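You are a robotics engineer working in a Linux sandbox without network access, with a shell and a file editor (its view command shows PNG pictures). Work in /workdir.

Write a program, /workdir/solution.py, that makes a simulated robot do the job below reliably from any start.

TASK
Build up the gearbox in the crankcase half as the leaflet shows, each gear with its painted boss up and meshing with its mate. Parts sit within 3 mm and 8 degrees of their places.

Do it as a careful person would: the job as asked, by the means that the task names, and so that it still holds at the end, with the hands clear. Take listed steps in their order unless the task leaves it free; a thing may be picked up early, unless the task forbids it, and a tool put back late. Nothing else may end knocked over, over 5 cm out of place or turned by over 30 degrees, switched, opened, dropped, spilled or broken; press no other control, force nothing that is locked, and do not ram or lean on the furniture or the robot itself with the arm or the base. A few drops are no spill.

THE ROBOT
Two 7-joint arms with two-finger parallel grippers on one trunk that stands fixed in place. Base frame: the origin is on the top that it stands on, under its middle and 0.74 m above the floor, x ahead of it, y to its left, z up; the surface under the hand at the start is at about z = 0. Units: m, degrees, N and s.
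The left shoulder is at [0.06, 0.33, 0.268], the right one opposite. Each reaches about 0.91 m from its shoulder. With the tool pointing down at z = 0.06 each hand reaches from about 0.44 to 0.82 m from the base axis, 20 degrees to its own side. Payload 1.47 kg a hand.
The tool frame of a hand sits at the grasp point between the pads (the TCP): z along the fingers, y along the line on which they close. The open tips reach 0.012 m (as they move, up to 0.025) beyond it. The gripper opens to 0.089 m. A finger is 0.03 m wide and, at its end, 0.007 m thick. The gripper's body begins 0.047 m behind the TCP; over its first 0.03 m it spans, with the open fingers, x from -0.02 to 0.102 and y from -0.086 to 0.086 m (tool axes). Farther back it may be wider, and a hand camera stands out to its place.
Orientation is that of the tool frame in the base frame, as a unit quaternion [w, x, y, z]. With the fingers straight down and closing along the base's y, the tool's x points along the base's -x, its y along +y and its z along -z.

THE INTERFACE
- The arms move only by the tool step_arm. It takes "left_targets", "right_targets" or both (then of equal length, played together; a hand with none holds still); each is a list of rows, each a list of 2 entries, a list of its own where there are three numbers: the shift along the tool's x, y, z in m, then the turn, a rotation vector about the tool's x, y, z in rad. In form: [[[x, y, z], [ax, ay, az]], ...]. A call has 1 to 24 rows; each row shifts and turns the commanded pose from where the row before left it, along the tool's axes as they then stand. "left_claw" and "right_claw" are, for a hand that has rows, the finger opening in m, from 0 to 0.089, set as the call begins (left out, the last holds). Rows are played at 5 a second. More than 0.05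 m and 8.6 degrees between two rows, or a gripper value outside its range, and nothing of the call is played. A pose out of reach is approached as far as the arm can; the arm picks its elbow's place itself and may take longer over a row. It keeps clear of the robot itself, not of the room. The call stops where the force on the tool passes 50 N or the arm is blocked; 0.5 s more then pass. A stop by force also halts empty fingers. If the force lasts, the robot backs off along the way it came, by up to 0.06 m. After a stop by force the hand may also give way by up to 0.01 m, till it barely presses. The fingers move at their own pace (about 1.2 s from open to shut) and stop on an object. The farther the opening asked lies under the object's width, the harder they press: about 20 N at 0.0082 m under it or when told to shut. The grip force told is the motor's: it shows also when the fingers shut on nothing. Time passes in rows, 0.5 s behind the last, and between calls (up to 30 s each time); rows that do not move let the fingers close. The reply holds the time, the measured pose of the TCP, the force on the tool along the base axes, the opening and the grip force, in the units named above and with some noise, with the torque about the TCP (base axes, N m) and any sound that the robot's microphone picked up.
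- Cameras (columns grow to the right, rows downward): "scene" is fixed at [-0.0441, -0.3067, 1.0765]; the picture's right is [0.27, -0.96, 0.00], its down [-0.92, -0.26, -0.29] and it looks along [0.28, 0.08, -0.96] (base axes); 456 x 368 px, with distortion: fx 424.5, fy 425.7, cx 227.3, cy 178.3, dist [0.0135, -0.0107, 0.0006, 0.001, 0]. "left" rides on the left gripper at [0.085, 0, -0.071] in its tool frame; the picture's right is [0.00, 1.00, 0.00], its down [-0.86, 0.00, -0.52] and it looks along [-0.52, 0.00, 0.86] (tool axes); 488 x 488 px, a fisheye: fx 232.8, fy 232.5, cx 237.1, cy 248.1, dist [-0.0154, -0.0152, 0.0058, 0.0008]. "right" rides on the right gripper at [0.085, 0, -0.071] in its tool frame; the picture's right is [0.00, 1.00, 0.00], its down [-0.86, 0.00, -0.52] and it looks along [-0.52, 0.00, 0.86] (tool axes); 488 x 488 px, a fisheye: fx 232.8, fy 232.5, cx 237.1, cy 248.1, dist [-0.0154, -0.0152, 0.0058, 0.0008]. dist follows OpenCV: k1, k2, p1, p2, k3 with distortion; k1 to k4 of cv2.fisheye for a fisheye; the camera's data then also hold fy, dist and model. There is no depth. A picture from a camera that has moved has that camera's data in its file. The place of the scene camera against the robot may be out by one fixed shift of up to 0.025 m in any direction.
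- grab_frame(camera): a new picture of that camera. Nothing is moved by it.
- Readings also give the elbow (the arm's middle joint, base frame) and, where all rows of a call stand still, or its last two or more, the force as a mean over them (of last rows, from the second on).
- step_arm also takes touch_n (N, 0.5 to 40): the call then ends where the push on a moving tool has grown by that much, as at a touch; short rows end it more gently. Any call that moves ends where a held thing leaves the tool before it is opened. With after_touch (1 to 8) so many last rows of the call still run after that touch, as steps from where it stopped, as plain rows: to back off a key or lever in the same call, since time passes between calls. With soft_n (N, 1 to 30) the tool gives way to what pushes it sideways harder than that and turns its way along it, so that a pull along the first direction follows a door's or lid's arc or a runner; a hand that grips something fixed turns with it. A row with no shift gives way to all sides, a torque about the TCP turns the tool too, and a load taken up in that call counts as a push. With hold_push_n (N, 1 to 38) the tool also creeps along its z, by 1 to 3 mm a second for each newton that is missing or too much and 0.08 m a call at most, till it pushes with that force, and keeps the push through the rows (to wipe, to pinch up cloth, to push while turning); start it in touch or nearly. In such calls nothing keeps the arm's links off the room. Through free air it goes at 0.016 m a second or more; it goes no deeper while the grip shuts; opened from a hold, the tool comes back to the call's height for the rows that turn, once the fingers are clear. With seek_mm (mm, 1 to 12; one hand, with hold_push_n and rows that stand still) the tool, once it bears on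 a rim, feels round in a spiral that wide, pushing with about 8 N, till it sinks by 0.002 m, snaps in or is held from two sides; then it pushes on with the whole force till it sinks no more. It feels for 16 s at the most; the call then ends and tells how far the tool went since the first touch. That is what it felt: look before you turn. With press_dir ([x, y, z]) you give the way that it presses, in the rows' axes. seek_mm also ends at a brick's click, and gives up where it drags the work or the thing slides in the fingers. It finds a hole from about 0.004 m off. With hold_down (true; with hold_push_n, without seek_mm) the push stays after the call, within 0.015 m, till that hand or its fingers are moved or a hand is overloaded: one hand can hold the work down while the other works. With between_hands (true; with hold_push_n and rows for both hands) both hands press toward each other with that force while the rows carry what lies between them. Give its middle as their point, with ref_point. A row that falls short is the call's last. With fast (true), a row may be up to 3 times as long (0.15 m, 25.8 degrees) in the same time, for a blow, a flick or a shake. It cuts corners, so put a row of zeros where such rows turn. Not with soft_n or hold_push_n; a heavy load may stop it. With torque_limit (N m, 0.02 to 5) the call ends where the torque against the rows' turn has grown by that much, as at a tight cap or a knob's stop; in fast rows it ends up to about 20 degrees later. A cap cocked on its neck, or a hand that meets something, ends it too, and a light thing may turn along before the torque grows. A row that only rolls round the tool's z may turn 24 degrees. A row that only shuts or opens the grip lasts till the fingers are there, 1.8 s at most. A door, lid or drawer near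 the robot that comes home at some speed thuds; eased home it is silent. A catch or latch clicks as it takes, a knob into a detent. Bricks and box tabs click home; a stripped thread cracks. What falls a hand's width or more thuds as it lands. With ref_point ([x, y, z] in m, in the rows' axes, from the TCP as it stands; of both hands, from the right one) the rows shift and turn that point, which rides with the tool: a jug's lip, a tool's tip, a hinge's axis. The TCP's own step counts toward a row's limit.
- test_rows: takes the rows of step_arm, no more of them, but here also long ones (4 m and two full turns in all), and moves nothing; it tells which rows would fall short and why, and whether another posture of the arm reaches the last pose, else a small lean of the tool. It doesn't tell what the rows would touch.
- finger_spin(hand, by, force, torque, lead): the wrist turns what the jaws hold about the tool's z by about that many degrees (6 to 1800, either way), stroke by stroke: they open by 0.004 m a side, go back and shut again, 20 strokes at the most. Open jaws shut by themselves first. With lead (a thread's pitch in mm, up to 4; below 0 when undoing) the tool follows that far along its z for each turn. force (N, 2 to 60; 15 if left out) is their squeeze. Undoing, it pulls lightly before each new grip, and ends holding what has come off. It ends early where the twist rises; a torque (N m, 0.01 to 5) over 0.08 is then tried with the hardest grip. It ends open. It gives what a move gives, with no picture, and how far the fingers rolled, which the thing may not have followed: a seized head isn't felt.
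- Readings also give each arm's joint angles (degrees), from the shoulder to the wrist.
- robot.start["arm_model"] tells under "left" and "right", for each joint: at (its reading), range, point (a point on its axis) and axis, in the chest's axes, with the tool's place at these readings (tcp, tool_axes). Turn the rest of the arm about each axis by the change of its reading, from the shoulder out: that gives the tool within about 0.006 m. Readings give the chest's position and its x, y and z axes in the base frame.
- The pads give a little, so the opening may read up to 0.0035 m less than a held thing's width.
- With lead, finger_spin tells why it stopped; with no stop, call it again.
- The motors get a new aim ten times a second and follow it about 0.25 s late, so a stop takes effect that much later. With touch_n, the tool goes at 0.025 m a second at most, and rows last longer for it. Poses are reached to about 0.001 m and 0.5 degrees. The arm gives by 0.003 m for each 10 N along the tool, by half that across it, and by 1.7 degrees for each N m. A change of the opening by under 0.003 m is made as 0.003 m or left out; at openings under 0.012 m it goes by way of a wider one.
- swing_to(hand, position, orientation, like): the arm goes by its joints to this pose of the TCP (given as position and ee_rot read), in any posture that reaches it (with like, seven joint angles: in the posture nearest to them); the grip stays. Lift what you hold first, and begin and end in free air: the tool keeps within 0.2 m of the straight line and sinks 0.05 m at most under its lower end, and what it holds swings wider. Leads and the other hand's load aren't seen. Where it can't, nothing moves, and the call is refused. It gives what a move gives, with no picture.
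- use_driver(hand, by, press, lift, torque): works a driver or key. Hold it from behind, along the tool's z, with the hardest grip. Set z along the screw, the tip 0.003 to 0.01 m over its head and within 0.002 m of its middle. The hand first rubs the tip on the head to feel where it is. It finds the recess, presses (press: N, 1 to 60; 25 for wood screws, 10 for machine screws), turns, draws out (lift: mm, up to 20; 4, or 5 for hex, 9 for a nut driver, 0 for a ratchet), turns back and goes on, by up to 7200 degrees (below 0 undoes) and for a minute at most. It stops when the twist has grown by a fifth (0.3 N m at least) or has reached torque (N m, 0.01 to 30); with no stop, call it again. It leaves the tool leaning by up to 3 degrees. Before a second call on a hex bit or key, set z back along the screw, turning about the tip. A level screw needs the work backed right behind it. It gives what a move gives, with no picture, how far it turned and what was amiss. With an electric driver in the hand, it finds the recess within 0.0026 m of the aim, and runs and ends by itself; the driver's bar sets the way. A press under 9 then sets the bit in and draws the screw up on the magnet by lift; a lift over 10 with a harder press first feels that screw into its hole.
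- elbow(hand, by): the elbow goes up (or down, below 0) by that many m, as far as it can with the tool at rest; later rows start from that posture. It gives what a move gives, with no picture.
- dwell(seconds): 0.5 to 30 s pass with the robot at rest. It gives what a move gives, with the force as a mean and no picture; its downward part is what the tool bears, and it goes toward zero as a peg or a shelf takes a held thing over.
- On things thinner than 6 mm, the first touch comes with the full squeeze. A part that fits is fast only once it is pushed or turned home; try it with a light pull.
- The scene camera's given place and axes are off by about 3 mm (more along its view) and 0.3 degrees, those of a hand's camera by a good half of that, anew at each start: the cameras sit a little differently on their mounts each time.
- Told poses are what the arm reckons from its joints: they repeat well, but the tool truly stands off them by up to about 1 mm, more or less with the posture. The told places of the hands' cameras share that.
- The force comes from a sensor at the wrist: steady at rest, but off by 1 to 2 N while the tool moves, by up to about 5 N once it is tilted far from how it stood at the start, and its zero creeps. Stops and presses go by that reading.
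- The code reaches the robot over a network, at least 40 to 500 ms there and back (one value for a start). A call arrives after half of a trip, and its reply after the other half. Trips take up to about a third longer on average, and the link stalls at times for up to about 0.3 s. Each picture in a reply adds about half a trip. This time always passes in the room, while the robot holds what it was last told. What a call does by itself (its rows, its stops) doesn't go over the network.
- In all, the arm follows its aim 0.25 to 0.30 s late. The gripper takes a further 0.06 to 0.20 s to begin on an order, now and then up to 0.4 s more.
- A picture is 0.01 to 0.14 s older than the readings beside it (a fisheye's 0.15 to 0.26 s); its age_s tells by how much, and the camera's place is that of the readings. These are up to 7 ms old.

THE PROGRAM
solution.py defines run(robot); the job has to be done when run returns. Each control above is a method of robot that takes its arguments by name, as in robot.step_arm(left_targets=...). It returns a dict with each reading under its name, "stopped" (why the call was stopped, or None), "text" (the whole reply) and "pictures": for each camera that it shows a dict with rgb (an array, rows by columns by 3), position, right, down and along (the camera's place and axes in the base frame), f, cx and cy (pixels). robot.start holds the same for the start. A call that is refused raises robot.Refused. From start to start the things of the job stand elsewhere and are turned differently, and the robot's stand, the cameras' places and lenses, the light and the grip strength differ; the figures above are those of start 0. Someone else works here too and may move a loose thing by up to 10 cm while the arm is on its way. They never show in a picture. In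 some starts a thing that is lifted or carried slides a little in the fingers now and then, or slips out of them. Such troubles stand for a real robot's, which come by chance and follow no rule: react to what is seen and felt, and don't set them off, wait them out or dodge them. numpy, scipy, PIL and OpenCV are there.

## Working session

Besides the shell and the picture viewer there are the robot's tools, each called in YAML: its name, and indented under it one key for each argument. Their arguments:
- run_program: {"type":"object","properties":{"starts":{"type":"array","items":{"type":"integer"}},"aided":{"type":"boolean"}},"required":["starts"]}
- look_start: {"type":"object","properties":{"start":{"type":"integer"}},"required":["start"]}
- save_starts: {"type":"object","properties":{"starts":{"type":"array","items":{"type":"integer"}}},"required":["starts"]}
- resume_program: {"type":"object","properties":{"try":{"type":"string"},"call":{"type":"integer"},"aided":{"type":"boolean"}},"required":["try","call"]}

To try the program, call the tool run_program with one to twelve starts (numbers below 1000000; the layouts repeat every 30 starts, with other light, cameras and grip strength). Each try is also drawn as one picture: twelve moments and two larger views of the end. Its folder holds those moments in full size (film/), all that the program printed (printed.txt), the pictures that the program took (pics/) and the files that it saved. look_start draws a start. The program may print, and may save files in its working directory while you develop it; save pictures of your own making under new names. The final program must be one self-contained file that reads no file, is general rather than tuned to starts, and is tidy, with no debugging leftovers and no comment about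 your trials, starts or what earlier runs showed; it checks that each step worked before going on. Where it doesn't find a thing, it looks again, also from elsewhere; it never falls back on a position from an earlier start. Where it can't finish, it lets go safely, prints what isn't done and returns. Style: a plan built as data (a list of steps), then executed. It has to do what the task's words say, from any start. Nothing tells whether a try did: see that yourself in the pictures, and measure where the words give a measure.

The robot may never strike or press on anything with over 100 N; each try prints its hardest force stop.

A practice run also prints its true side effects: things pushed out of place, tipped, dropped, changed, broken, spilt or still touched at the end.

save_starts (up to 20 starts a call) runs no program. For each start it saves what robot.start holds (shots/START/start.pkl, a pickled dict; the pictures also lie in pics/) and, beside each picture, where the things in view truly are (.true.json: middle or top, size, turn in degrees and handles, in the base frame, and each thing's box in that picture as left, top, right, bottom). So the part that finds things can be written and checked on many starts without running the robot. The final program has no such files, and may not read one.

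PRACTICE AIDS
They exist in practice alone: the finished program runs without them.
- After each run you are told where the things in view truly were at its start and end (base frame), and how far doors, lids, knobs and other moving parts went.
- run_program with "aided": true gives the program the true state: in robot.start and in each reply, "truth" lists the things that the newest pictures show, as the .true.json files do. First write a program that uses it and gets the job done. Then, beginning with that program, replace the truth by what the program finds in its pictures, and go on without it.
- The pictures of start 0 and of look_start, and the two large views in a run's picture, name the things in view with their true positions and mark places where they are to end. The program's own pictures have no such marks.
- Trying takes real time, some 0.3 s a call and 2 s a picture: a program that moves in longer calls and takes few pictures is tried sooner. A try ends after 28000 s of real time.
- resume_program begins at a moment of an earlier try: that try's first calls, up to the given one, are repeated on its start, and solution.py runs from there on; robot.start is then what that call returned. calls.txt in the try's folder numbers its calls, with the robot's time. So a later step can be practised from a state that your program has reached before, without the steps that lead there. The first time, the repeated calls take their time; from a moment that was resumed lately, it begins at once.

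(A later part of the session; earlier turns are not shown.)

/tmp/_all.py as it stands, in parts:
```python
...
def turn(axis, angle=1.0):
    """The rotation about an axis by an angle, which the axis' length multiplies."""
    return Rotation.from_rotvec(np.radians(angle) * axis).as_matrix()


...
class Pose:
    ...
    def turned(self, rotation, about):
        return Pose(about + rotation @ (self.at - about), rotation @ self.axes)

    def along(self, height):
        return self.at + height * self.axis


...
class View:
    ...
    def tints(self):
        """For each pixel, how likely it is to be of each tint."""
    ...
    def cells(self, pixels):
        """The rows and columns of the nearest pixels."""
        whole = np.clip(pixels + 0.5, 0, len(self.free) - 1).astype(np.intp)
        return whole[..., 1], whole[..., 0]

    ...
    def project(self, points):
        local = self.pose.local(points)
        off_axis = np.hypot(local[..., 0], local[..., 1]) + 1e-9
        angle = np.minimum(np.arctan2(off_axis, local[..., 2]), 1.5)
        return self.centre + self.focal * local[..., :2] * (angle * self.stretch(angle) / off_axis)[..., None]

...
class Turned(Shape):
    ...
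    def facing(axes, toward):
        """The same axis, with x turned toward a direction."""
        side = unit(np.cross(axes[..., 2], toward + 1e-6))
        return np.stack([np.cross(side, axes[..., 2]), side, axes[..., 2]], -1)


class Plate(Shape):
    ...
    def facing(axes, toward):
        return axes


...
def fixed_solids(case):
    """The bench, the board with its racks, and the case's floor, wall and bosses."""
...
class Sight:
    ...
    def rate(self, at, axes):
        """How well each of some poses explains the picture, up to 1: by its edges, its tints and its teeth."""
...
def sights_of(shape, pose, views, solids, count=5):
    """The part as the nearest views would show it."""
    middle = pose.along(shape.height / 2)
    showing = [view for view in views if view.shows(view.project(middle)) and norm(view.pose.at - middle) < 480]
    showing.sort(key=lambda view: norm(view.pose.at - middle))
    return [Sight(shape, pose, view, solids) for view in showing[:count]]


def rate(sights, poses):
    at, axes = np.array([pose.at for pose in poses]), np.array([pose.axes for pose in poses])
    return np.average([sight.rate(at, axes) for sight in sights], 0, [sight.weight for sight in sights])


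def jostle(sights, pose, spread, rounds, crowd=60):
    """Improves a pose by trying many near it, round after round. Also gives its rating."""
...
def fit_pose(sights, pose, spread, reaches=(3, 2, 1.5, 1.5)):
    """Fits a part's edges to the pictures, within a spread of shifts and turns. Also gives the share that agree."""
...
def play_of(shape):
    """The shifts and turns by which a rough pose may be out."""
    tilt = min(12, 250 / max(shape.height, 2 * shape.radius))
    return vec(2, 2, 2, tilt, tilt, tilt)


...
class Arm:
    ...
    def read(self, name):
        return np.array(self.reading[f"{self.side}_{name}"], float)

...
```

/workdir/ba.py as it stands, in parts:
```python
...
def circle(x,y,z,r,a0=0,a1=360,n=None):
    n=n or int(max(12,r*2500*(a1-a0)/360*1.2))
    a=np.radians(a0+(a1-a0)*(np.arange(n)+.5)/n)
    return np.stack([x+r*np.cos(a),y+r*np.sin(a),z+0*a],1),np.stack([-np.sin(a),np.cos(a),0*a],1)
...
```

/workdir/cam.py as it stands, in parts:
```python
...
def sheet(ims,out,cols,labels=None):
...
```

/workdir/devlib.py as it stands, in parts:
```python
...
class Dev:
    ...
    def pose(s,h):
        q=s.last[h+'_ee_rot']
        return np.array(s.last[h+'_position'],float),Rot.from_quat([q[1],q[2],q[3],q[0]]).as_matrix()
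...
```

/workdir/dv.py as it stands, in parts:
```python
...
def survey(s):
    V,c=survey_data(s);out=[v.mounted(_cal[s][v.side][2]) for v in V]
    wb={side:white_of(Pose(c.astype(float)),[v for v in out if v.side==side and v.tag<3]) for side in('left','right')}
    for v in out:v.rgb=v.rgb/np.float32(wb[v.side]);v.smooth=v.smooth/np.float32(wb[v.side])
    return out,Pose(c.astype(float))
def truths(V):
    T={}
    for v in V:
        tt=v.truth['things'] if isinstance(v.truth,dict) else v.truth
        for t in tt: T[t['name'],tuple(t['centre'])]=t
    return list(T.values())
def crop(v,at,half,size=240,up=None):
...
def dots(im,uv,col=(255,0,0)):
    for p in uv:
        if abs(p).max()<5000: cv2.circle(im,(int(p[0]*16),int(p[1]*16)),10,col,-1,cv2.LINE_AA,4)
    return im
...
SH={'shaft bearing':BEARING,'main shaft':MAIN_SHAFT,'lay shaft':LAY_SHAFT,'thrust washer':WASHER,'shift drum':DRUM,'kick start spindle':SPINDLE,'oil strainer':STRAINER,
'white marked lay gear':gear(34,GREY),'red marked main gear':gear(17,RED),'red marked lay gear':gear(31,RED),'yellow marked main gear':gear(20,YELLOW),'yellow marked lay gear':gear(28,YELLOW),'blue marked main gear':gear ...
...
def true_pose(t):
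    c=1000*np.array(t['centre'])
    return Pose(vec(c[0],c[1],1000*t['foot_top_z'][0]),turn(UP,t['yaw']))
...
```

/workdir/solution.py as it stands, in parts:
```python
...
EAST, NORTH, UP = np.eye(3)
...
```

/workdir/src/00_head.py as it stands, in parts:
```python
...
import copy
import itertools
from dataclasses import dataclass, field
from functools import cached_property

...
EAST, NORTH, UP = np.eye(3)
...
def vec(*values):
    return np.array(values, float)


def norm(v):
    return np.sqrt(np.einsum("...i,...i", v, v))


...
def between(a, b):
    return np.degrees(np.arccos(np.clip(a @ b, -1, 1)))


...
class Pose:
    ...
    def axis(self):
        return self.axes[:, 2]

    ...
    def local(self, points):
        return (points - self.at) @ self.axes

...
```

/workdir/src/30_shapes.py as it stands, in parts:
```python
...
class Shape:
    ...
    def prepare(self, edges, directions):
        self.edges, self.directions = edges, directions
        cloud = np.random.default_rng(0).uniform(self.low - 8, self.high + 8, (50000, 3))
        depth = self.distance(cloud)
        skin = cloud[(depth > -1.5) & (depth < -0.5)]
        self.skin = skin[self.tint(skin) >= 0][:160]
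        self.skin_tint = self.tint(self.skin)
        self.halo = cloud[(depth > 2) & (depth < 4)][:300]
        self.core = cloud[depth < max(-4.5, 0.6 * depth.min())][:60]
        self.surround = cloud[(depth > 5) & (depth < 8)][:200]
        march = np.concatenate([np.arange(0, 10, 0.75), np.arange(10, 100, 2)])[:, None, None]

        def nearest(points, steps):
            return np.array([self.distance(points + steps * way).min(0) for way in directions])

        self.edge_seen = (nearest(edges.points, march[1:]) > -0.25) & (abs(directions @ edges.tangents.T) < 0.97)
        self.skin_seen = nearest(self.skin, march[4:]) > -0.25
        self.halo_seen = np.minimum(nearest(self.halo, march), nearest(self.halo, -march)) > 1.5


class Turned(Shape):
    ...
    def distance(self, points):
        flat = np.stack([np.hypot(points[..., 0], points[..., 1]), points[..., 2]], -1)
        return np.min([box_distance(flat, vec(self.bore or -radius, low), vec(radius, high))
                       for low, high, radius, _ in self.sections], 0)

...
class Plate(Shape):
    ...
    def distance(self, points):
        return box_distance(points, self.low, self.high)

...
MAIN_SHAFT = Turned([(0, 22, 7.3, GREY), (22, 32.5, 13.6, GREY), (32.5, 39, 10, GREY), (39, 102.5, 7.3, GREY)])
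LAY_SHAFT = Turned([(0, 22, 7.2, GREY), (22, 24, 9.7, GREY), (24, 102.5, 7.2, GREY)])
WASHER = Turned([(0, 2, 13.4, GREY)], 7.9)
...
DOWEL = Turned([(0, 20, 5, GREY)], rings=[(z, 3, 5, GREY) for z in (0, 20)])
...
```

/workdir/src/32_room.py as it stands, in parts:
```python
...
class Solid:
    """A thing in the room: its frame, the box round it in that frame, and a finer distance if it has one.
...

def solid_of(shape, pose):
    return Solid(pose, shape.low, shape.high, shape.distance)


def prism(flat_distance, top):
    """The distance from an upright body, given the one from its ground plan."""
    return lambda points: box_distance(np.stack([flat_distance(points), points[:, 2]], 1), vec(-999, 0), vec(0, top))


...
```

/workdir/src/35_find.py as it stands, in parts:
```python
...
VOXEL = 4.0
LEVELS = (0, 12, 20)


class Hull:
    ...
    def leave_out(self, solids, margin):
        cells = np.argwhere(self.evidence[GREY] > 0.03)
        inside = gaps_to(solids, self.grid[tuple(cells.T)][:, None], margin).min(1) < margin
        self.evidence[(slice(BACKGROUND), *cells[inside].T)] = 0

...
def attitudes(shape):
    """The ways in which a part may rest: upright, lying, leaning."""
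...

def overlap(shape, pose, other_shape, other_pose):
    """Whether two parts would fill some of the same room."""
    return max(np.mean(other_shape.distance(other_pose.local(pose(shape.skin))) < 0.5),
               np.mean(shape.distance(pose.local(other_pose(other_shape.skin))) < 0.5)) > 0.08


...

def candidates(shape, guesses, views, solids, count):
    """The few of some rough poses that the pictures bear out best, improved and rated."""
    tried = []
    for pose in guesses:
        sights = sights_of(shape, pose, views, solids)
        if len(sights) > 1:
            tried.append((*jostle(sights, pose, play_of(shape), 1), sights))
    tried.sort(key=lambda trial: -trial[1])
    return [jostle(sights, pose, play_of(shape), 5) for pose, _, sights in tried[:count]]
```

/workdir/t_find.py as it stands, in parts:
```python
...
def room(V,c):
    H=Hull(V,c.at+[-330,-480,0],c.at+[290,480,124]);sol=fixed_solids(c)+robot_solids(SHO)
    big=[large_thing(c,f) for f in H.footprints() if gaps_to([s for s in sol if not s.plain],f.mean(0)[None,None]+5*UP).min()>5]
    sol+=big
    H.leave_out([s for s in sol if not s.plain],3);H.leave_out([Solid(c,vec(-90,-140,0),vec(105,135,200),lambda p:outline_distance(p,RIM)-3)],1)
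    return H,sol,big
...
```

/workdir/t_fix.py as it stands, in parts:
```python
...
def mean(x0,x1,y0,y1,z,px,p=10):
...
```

```bash
cd /workdir && cat > t_terms.py <<'EOF'
from t_find import *
def terms(S,pose):
    out=[]
    for s in S:
        t=s.shape.teeth;full=s.rate(pose.at[None],pose.axes[None])[0]
        s.shape.teeth=0;m=s.rate(pose.at[None],pose.axes[None])[0];sh=s.shares;s.shares=sh*0;e=s.rate(pose.at[None],pose.axes[None])[0];s.shares=sh;s.shape.teeth=t
        out.append([(e-.3)/.5,(m-e+.3)/.5,(full-.7*m)/.3,full])
    return np.average(out,0,[s.weight for s in S])
G=[n for n in SH if 'gear' in n];R={}
for s in (0,3,5,8,12,13):
    V,c=survey(s);sol=fixed_solids(c)
    for t in truths(V):
        if t['name'] in G and t['tilt']<3:
            for n in G:
                if n.split()[0]==t['name'].split()[0]:
                  for flip in (0,1):
                    p=true_pose(t);sh=SH[n]
                    if flip:p=p.turned(turn(EAST,180),p.along(8.1))
                    S=sights_of(sh,p,V,sol);p2,_=jostle(S,p,play_of(sh),6);R.setdefault((t['name'],n,flip),[]).append(np.append(terms(S,p2),p2.along(8.1)[2]-p.along(8.1)[2]))
for k,v in R.items():print(k,np.mean(v,0),np.std(v,0)[3].round(2))
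V,c=survey(3);ims=[]
for t in truths(V):
    if t['name'] in G:
        p=true_pose(t);S=sights_of(SH[t['name']],p,V,fixed_solids(c))
        for s in S[:2]:
            im,to=crop(s.view,p.along(8),36,270);im=np.clip(im*1.3,0,255).astype(np.uint8);ims.append(dots(dots(im,to(s.facing(p)(s.edges.points)),(0,255,0)),to(s.facing(p)(s.pitch_circle[::2])),(255,0,255)))
sheet(ims,'a',6)
EOF
export OMP_NUM_THREADS=1 OPENBLAS_NUM_THREADS=1; time python t_terms.py
```

```text
('white marked lay gear', 'white marked lay gear', 0) [0.7  0.95 0.61 0.76 0.32] 0.02
('white marked lay gear', 'white marked lay gear', 1) [ 0.81  0.94  0.28  0.69 -0.74] 0.01
('red marked main gear', 'red marked main gear', 0) [ 0.77  0.79  0.4   0.66 -0.23] 0.05
('red marked main gear', 'red marked main gear', 1) [ 0.71  0.39  0.26  0.46 -2.22] 0.03
('red marked main gear', 'red marked lay gear', 0) [ 0.66  0.5   0.04  0.42 -0.02] 0.01
('red marked main gear', 'red marked lay gear', 1) [ 0.82  0.43  0.05  0.45 -0.64] 0.01
('red marked lay gear', 'red marked main gear', 0) [ 0.69  0.38  0.07  0.39 -0.8 ] 0.01
('red marked lay gear', 'red marked main gear', 1) [0.79 0.15 0.07 0.35 3.2 ] 0.01
('red marked lay gear', 'red marked lay gear', 0) [ 0.68  0.88  0.68  0.75 -0.  ] 0.04
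('red marked lay gear', 'red marked lay gear', 1) [ 0.82  0.76  0.31  0.65 -0.44] 0.02
('yellow marked main gear', 'yellow marked main gear', 0) [ 0.76  0.73  0.47  0.66 -0.14] 0.03
('yellow marked main gear', 'yellow marked main gear', 1) [ 0.79  0.38  0.2   0.47 -1.25] 0.01
('yellow marked main gear', 'yellow marked lay gear', 0) [0.73 0.64 0.06 0.5  1.29] 0.01
('yellow marked main gear', 'yellow marked lay gear', 1) [ 0.81  0.42  0.1   0.46 -0.14] 0.02
('yellow marked lay gear', 'yellow marked main gear', 0) [0.73 0.47 0.1  0.45 0.78] 0.01
('yellow marked lay gear', 'yellow marked main gear', 1) [0.85 0.29 0.11 0.43 3.25] 0.01
('yellow marked lay gear', 'yellow marked lay gear', 0) [0.74 0.86 0.62 0.74 0.25] 0.03
('yellow marked lay gear', 'yellow marked lay gear', 1) [ 0.8   0.72  0.34  0.63 -0.14] 0.01
('blue marked main gear', 'blue marked main gear', 0) [ 0.66  0.86  0.54  0.69 -0.01] 0.05
('blue marked main gear', 'blue marked main gear', 1) [ 0.71  0.64  0.24  0.54 -1.77] 0.03
('blue marked main gear', 'blue marked lay gear', 0) [0.62 0.62 0.21 0.5  0.25] 0.02
('blue marked main gear', 'blue marked lay gear', 1) [0.73 0.39 0.19 0.45 0.85] 0.03
('blue marked lay gear', 'blue marked main gear', 0) [0.68 0.81 0.17 0.57 0.6 ] 0.01
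('blue marked lay gear', 'blue marked main gear', 1) [ 0.79  0.58  0.18  0.53 -0.43] 0.01
('blue marked lay gear', 'blue marked lay gear', 0) [ 0.68  0.76  0.47  0.64 -0.42] 0.02
('blue marked lay gear', 'blue marked lay gear', 1) [0.78 0.51 0.16 0.5  0.13] 0.01
real	0m27.557s
user	0m25.553s
sys	0m0.385s
```

View /workdir/v/a.png

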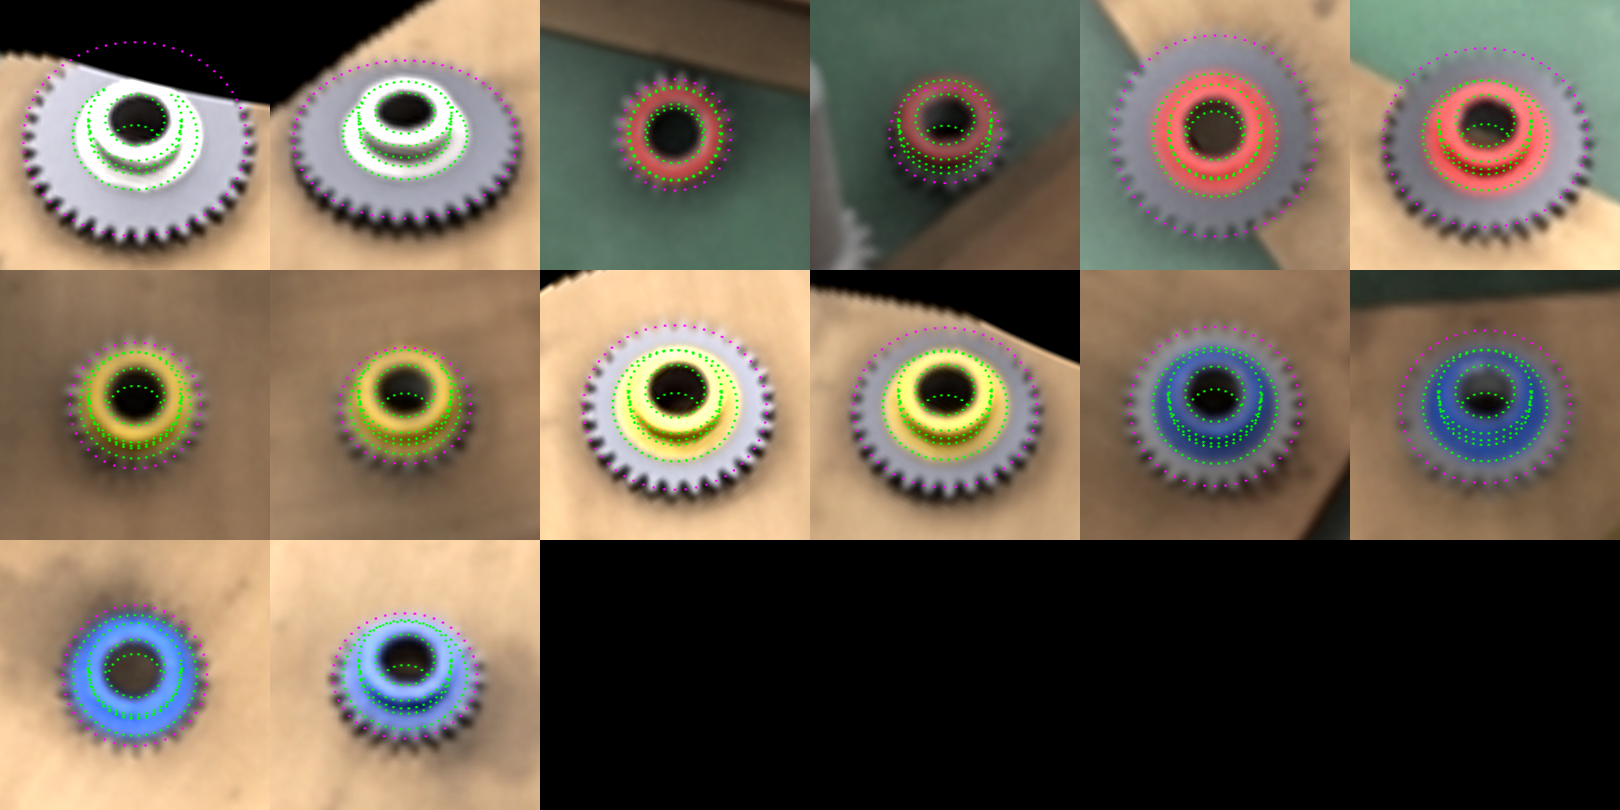

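```bash
cd /workdir && python - <<'EOF'
p='/workdir/src/35_find.py';s=open(p).read()
s=s[:s.index('def candidates(')]
s+='''def refined(shape, pose, views, solids, rounds=4):
    """The pose near a rough one that the pictures bear out best, and its score; about 0.7 where the part is there."""
    sights = sights_of(shape, pose, views, solids)
    if not sights:
        return pose, 0.0
    pose, _ = jostle(sights, pose, play_of(shape), rounds)
    sights = sights_of(shape, pose, views, solids) or sights
    pose, agreement = fit_pose(sights, pose, 2 * play_of(shape))
    return pose, rate(sights, [pose])[0] + 0.3 * (agreement - 0.5)


def end_for_end(shape, pose):
    """The pose turned over, with the part's bulk kept where it is."""
    return pose.turned(turn(pose.axes[:, 1], 180), pose.along(shape.bulk))


def either_way(shape, pose, views, solids):
    """A rough pose refined, or else the same end for end; in doubt a part stands the right way up."""
    ways = [pose] if shape.reversible else [pose, end_for_end(shape, pose)]
    return max((refined(shape, way, views, solids) for way in ways), key=lambda found: found[1] + 0.03 * found[0].axis[2])


def candidates(shape, guesses, views, solids, count):
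    """The few of some rough poses that the pictures bear out best, refined and scored."""
    tried = []
    for pose in guesses:
        sights = sights_of(shape, pose, views, solids)
        if len(sights) > 1:
            tried.append(jostle(sights, pose, play_of(shape), 2, 40))
    tried.sort(key=lambda trial: -trial[1])
    return [either_way(shape, pose, views, solids) for pose, _ in tried[:count]]


@dataclass(eq=False)
class Part:
    """One of the gearbox' parts; it has no pose while it is not known where it is."""
    shape: Shape
    pose: Pose = None
    seated: bool = False

    @property
    def middle(self):
        return self.pose.along(self.shape.height / 2)

    @property
    def solid(self):
        return Solid(self.pose, self.shape.low, self.shape.high, self.shape.distance)


def locate(parts, hull, views, room):
    """Finds the parts that have no pose. The striking ones come first, as a piece of one can pass for a plain part."""
    stages = [[part for part in parts if part.shape not in (MAIN_SHAFT, LAY_SHAFT, WASHER, DOWEL)],
              [part for part in parts if part.shape in (MAIN_SHAFT, LAY_SHAFT)], parts]
    passes = [(0, 4, 0.64), (1, 12, 0.62), (2, 20, 0.6), (0, 16, FOUND)]
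    for stage, (way, tries, bar) in itertools.product(stages, passes):
        known = [part for part in parts if part.pose]
        missing = [part for part in stage if not part.pose]
        if not missing:
            continue
        hull.leave_out([part.solid for part in known], 4)
        solids, offers = room + [part.solid for part in known], []
        for shape, count in Counter(part.shape for part in missing).items():
            guesses = hull.guesses(shape, attitudes(shape)[way], tries * count + 2)
            offers += [(score, shape, pose) for pose, score in candidates(shape, guesses, views, solids, 2 * count)]
        for score, shape, pose in sorted(offers, key=lambda offer: -offer[0]):
            takers = [part for part in missing if part.shape is shape and not part.pose]
            if DEBUG is not None: DEBUG.append((way, score, shape, pose))
            if takers and score > bar and not any(overlap(shape, pose, other) for other in parts if other.pose):
                takers[0].pose = pose
                takers[0].score = score
'''
s=s.replace("LEVELS = (0, 12, 20)","LEVELS = (0, 12, 20)\nFOUND = 0.55\nDEBUG = None")
s=s.replace('''def overlap(shape, pose, other_shape, other_pose):
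    """Whether two parts would fill some of the same room."""
    return max(np.mean(other_shape.distance(other_pose.local(pose(shape.skin))) < 0.5),
               np.mean(shape.distance(pose.local(other_pose(other_shape.skin))) < 0.5)) > 0.08''','''def overlap(shape, pose, other):
    """Whether a part at a pose would fill some of the same room as another."""
    return max(np.mean(other.shape.distance(other.pose.local(pose(shape.skin))) < 0.5),
               np.mean(shape.distance(pose.local(other.pose(other.shape.skin))) < 0.5)) > 0.08''')
open(p,'w').write(s)
p='/workdir/src/32_room.py';s=open(p).read()
a=s.index('def solid_of');b=s.index('def prism');s=s[:a]+s[b:];open(p,'w').write(s)
p='/workdir/src/00_head.py';s=open(p).read()
s=s.replace("import itertools\n","import itertools\nfrom collections import Counter\n");open(p,'w').write(s)
p='/workdir/src/30_shapes.py';s=open(p).read()
s=s.replace('''        self.surround =''','''        self.bulk = cloud[depth < 0, 2].mean()
        self.reversible = self.distance(self.skin * (1, 1, -1) + self.height * UP).max() < 0
        self.surround =''');open(p,'w').write(s)
EOF
cat > t_loc.py <<'EOF'
import dv
from t_find import *
NAME={sh:n for n,sh in SH.items()}
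def allparts():return [Part(sh) for n,sh in SH.items() for _ in range(2 if n in('dowel','shaft bearing','thrust washer') else 1)]
def work(s):
    t0=time.time();V,c=survey(s);T=truths(V);H,sol,big=room(V,c);P=allparts();dv.DEBUG=[]
    locate(P,H,V,sol);o=[];sc={}
    for p in P:
        n=NAME[p.shape]
        if not p.pose:o.append(f'MISSING {n} '+str([(w,round(float(x),2)) for w,x,sh,_ in dv.DEBUG if sh is p.shape]));continue
        sc.setdefault(n,[]).append(p.score)
        tt=[t for t in T if t['name']==n];tilt=between(p.pose.axis,UP)
        if not tt:
            if 10<tilt<170 or min(abs(p.middle[2]-z) for z in(10,22))>2.5:o.append(f'{n} {(p.middle-c.at).round()} t{tilt:.0f} {p.score:.2f}')
            continue
        t=min(tt,key=lambda t:norm(1000*vec(*t['centre'])-p.middle));d=p.middle-1000*vec(*t['centre'])
        if p.shape.reversible:tilt=min(tilt,180-tilt)
        if norm(d)>2.5 or abs(tilt-t['tilt'])>7 or p.score<.6:o.append(f"{n} d{d.round(1)} t{tilt:.0f}/{t['tilt']} {p.score:.2f}")
    false=[(round(float(x),2),NAME[sh],w) for w,x,sh,q in dv.DEBUG if not any(p.pose and overlap(sh,q,p) for p in P)]
    return f'{s} {time.time()-t0:.0f}s '+'; '.join(o),sc,sorted(false)[::-1][:1],[(NAME[p.shape],p.pose and (p.pose.at,p.pose.axes)) for p in P]
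if __name__=='__main__':
    from multiprocessing import Pool
    L=list(map(int,sys.argv[1:])) or range(30)
    R=Pool(2).map(work,L,1)
    for r in R:print(r[0],'| false',r[2])
    print({n:np.percentile(sum((r[1].get(n,[]) for r in R),[]),[0,50]).round(2).tolist() for n in SH})
    if len(L)==30:pickle.dump([r[3] for r in R],open('loc.pkl','wb'))
EOF
export OMP_NUM_THREADS=1 OPENBLAS_NUM_THREADS=1; time python t_loc.py
```

```text
0 16s MISSING dowel [(0, 0.71), (0, 0.45), (0, 0.43), (0, 0.43), (1, 0.43), (1, 0.38), (2, 0.46), (2, 0.35), (0, 0.67), (0, 0.47)] | false [(0.56, 'thrust washer', 0)]
1 23s kick start spindle d[0.2 0.1 1.4] t1/0 0.57; yellow marked main gear d[ 0.5 -0.1 -0.7] t16/20 0.57 | false [(0.61, 'thrust washer', 0)]
2 24s  | false [(0.29, 'main shaft', 2)]
3 23s  | false [(0.4, 'thrust washer', 0)]
4 31s MISSING kick start spindle [(0, 0.54), (0, 0.41), (1, 0.55), (1, 0.23), (2, 0.42), (2, 0.31), (0, 0.55), (0, 0.42), (0, 0.54), (0, 0.26), (1, 0.55), (1, 0.54), (2, 0.42), (2, 0.3), (0, 0.54), (0, 0.41)]; yellow marked main gear d[0.4 0.3 0.8] t1/0 0.58; blue marked main gear d[0.4 0.1 1.3] t2/0 0.59 | false [(0.59, 'main shaft', 2)]
5 18s blue marked lay gear d[-0.4 -0.2  1.3] t3/0 0.59; dowel [ -93. -214.   25.] t20 0.75 | false [(0.36, 'thrust washer', 0)]
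6 32s main shaft d[-0.1 -1.7  0.4] t1/0 0.59; thrust washer d[ 0.6 -0.2 -0.3] t8/0 0.73; kick start spindle d[0.4 0.9 0.7] t1/0 0.56; red marked lay gear d[-0.  -0.7 -0.1] t2/0 0.58; blue marked lay gear d[ 0.1 -0.7  0.4] t3/0 0.57; dowel [-162. -198.   22.] t17 0.62 | false [(0.15, 'thrust washer', 0)]
7 26s main shaft d[ 0.4 -0.6 -2.1] t1/0 0.60; MISSING dowel [(0, 0.67), (0, 0.54), (0, 0.52), (0, 0.47), (1, 0.58), (1, 0.5), (2, 0.56), (2, 0.55), (0, 0.48), (0, 0.48)] | false [(0.58, 'dowel', 1)]
8 16s shaft bearing d[-1.2 -0.5 -2.2] t3/0 0.75 | false [(0.61, 'thrust washer', 0)]
9 33s MISSING kick start spindle [(0, 0.39), (0, 0.3), (1, 0.52), (1, 0.43), (2, 0.54), (2, 0.34), (0, 0.42), (0, 0.39), (0, 0.31), (0, 0.2), (1, 0.52), (1, 0.42), (2, 0.55), (2, 0.38), (0, 0.29), (0, 0.26)]; blue marked main gear d[ -18.7 -711.3    0.1] t172/0 0.64; MISSING blue marked lay gear [(0, 0.63), (0, 0.63), (1, 0.61), (1, 0.6), (2, 0.3), (2, 0.24), (0, 0.68), (0, 0.64), (0, 0.67), (0, 0.66), (1, 0.66), (1, 0.28), (2, 0.32), (2, 0.26), (0, 0.66), (0, 0.54)]; dowel [-216. -182.   12.] t24 0.67 | false [(0.62, 'thrust washer', 0)]
10 14s  | false [(0.33, 'dowel', 0)]
11 14s  | false [(0.58, 'thrust washer', 0)]
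12 26s shaft bearing d[-0.7 -1.  -1.7] t7/0 0.73; main shaft d[ 1.  -0.8 -1.1] t1/0 0.56; MISSING thrust washer [(0, 0.73), (0, 0.59), (0, 0.43), (0, 0.43), (1, 0.59), (1, 0.58), (2, 0.59), (2, 0.55), (0, 0.72), (0, 0.59)]; shift drum d[-0.2 -1.5  2.1] t1/0 0.79; kick start spindle d[ 0.9 -0.5  1.4] t2/0 0.56; red marked main gear d[ -3.1 -53.2  -6.7] t176/0 0.61 | false [(0.59, 'thrust washer', 2)]
13 13s kick start spindle d[-0.1 -0.   0.8] t0/0 0.60 | false [(0.56, 'thrust washer', 0)]
14 25s oil strainer d[-1.3  1.5  3.4] t3/0 0.68; MISSING blue marked lay gear [(0, 0.55), (0, 0.52), (1, 0.56), (1, 0.55), (2, 0.58), (2, 0.54), (0, 0.6), (0, 0.54), (0, 0.53), (0, 0.48), (1, 0.57), (1, 0.54), (2, 0.56), (2, 0.56), (0, 0.6), (0, 0.55)]; dowel [-194. -160.   11.] t157 0.62 | false [(0.58, 'blue marked lay gear', 2)]
15 19s  | false [(0.46, 'lay shaft', 1)]
16 10s  | false [(0.36, 'dowel', 0)]
17 20s main shaft d[-0.2 -0.3  2.8] t1/0 0.61 | false [(0.35, 'thrust washer', 0)]
18 18s main shaft d[-469.4   47.8  -24.5] t134/0 0.64 | false [(0.62, 'thrust washer', 0)]
19 22s MISSING yellow marked main gear [(0, 0.5), (0, 0.41), (1, 0.52), (1, 0.47), (2, 0.51), (2, 0.51), (0, 0.52), (0, 0.4), (0, 0.7), (0, 0.51), (1, 0.52), (1, 0.51), (2, 0.51), (2, 0.5), (0, 0.57), (0, 0.51)] | false [(0.6, 'thrust washer', 0)]
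20 20s blue marked lay gear d[0.3 0.  0.8] t0/0 0.58; MISSING dowel [(0, 0.59), (0, 0.55), (0, 0.41), (0, 0.38), (1, 0.59), (1, 0.54), (1, 0.46), (1, 0.44), (2, 0.63), (2, 0.59), (2, 0.56), (2, 0.47), (0, 0.54), (0, 0.44)] | false [(0.59, 'dowel', 2)]
21 38s MISSING main shaft [(0, 0.41), (0, 0.27), (1, 0.33), (1, 0.28), (2, 0.53), (2, 0.51), (0, 0.31), (0, 0.17), (0, 0.27), (0, 0.25), (1, 0.27), (1, 0.25), (2, 0.49), (2, 0.31), (0, 0.31), (0, 0.21)]; MISSING kick start spindle [(0, 0.51), (0, 0.48), (1, 0.48), (1, 0.18), (2, 0.34), (2, 0.24), (0, 0.5), (0, 0.43), (0, 0.51), (0, 0.51), (1, 0.51), (1, 0.21), (2, 0.32), (2, 0.28), (0, 0.51), (0, 0.33)]; MISSING red marked main gear [(0, 0.47), (0, 0.46), (1, 0.47), (1, 0.46), (2, 0.47), (2, 0.45), (0, 0.48), (0, 0.47), (0, 0.48), (0, 0.47), (1, 0.46), (1, 0.46), (2, 0.46), (2, 0.41), (0, 0.47), (0, 0.46)]; blue marked main gear d[ 0.4 -0.6  0.9] t3/0 0.56 | false [(0.53, 'main shaft', 2)]
22 18s kick start spindle d[0.8 0.  1.1] t1/0 0.55; dowel [ 140. -333.    4.] t95 0.63 | false [(0.48, 'oil strainer', 2)]
23 11s shaft bearing d[ 0.3  1.4 -2.1] t2/0 0.73; main shaft d[ 1.4  0.2 -2.4] t0/0 0.65 | false [(0.61, 'thrust washer', 0)]
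24 26s shaft bearing d[-0.9 -0.6 -2.9] t1/0 0.72; main shaft d[-0.  -0.8  2.5] t1/0 0.64; lay shaft d[ -0.5  -0.3 -13.8] t1/0 0.55; kick start spindle d[-0.4 -0.4  0.7] t1/0 0.56; red marked lay gear d[-67.  120.6  -0.5] t176/0 0.77; yellow marked lay gear d[  66.8 -122.3    0.2] t177/0 0.61; dowel [ 93. 288.  26.] t9 0.63 | false [(0.63, 'dowel', 0)]
25 20s main shaft d[ 0.4 -0.3 -2.5] t0/0 0.62; kick start spindle d[-0.5 -0.4  0.7] t1/0 0.60; dowel [-127. -304.   23.] t161 0.64 | false [(0.6, 'thrust washer', 0)]
26 17s main shaft d[-0.3 -0.6 -2.4] t0/0 0.61; dowel [ -86. -183.   24.] t168 0.66; dowel [ -50. -279.   21.] t166 0.63 | false [(0.61, 'thrust washer', 0)]
27 16s  | false [(0.45, 'oil strainer', 2)]
28 23s kick start spindle d[0.4 0.2 1. ] t1/0 0.57; blue marked lay gear d[ 0.5 -0.1 -0.3] t2/0 0.60; dowel [-176. -210.   23.] t23 0.60; dowel [-126. -355.   21.] t15 0.58 | false [(0.61, 'thrust washer', 0)]
29 28s shaft bearing d[-0.1  0.2  0.6] t9/0 0.74; main shaft d[ 0.3 -0.2 -2.7] t0/0 0.61; MISSING kick start spindle [(0, 0.36), (0, 0.3), (1, 0.59), (1, 0.57), (2, 0.56), (2, 0.45), (0, 0.39), (0, 0.37), (0, 0.29), (0, 0.25), (1, 0.58), (1, 0.57), (2, 0.56), (2, 0.5), (0, 0.42), (0, 0.4)]; blue marked main gear d[-0.5 -0.1  0.2] t3/0 0.60 | false [(0.59, 'kick start spindle', 1)]
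{'shaft bearing': [0.65, 0.77], 'main shaft': [0.56, 0.64], 'lay shaft': [0.55, 0.74], 'thrust washer': [0.73, 0.84], 'shift drum': [0.64, 0.79], 'kick start spindle': [0.55, 0.63], 'oil strainer': [0.68, 0.79], 'white marked lay gear': [0.66, 0.8], 'red marked main gear': [0.61, 0.69], 'red marked lay gear': [0.58, 0.72], 'yellow marked main gear': [0.57, 0.67], 'yellow marked lay gear': [0.61, 0.8], 'blue marked main gear': [0.56, 0.69], 'blue marked lay gear': [0.57, 0.65], 'dowel': [0.58, 0.69]}
real	5m29.766s
user	10m32.268s
sys	0m10.045s
```

```bash
cd /workdir && cat > t_ov.py <<'EOF'
from t_find import *
PAL=np.float32([(200,200,200),(255,0,0),(255,255,0),(0,0,255),(255,128,0),(0,60,0)])
ims=[]
for s,name in ((21,'kick start spindle'),(4,'kick start spindle'),(12,'main shaft'),(17,'main shaft')):
    V,c=survey(s);t=[t for t in truths(V) if t['name']==name][0];sh=SH[name];p=true_pose(t);S=sights_of(sh,p,V,fixed_solids(c))
    for s in (S+S)[:5]:
        im,to=crop(s.view,p.along(sh.height/2),50,370);im=np.clip(im*1.5,0,255).astype(np.uint8);f=s.facing(p)
        dots(im,to(f(s.edges.points)),(0,255,0))
        mk=s.view.tints[(*s.view.cells(s.view.project(f(s.spots))),s.tints)]
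        for q,m,t in zip(to(f(s.spots)),mk,s.tints):
            if m<.5:cv2.circle(im,tuple(q.astype(int).tolist()),3,(255,0,255) if t==5 else (255,0,0) if t==0 else (255,255,0),1)
        cv2.putText(im,'%.2f'%s.rate(p.at[None],p.axes[None])[0],(5,360),0,.7,(255,255,255));ims.append(im)
sheet(ims,'a',5)
EOF
python t_ov.py
```

```text
(no output)
```

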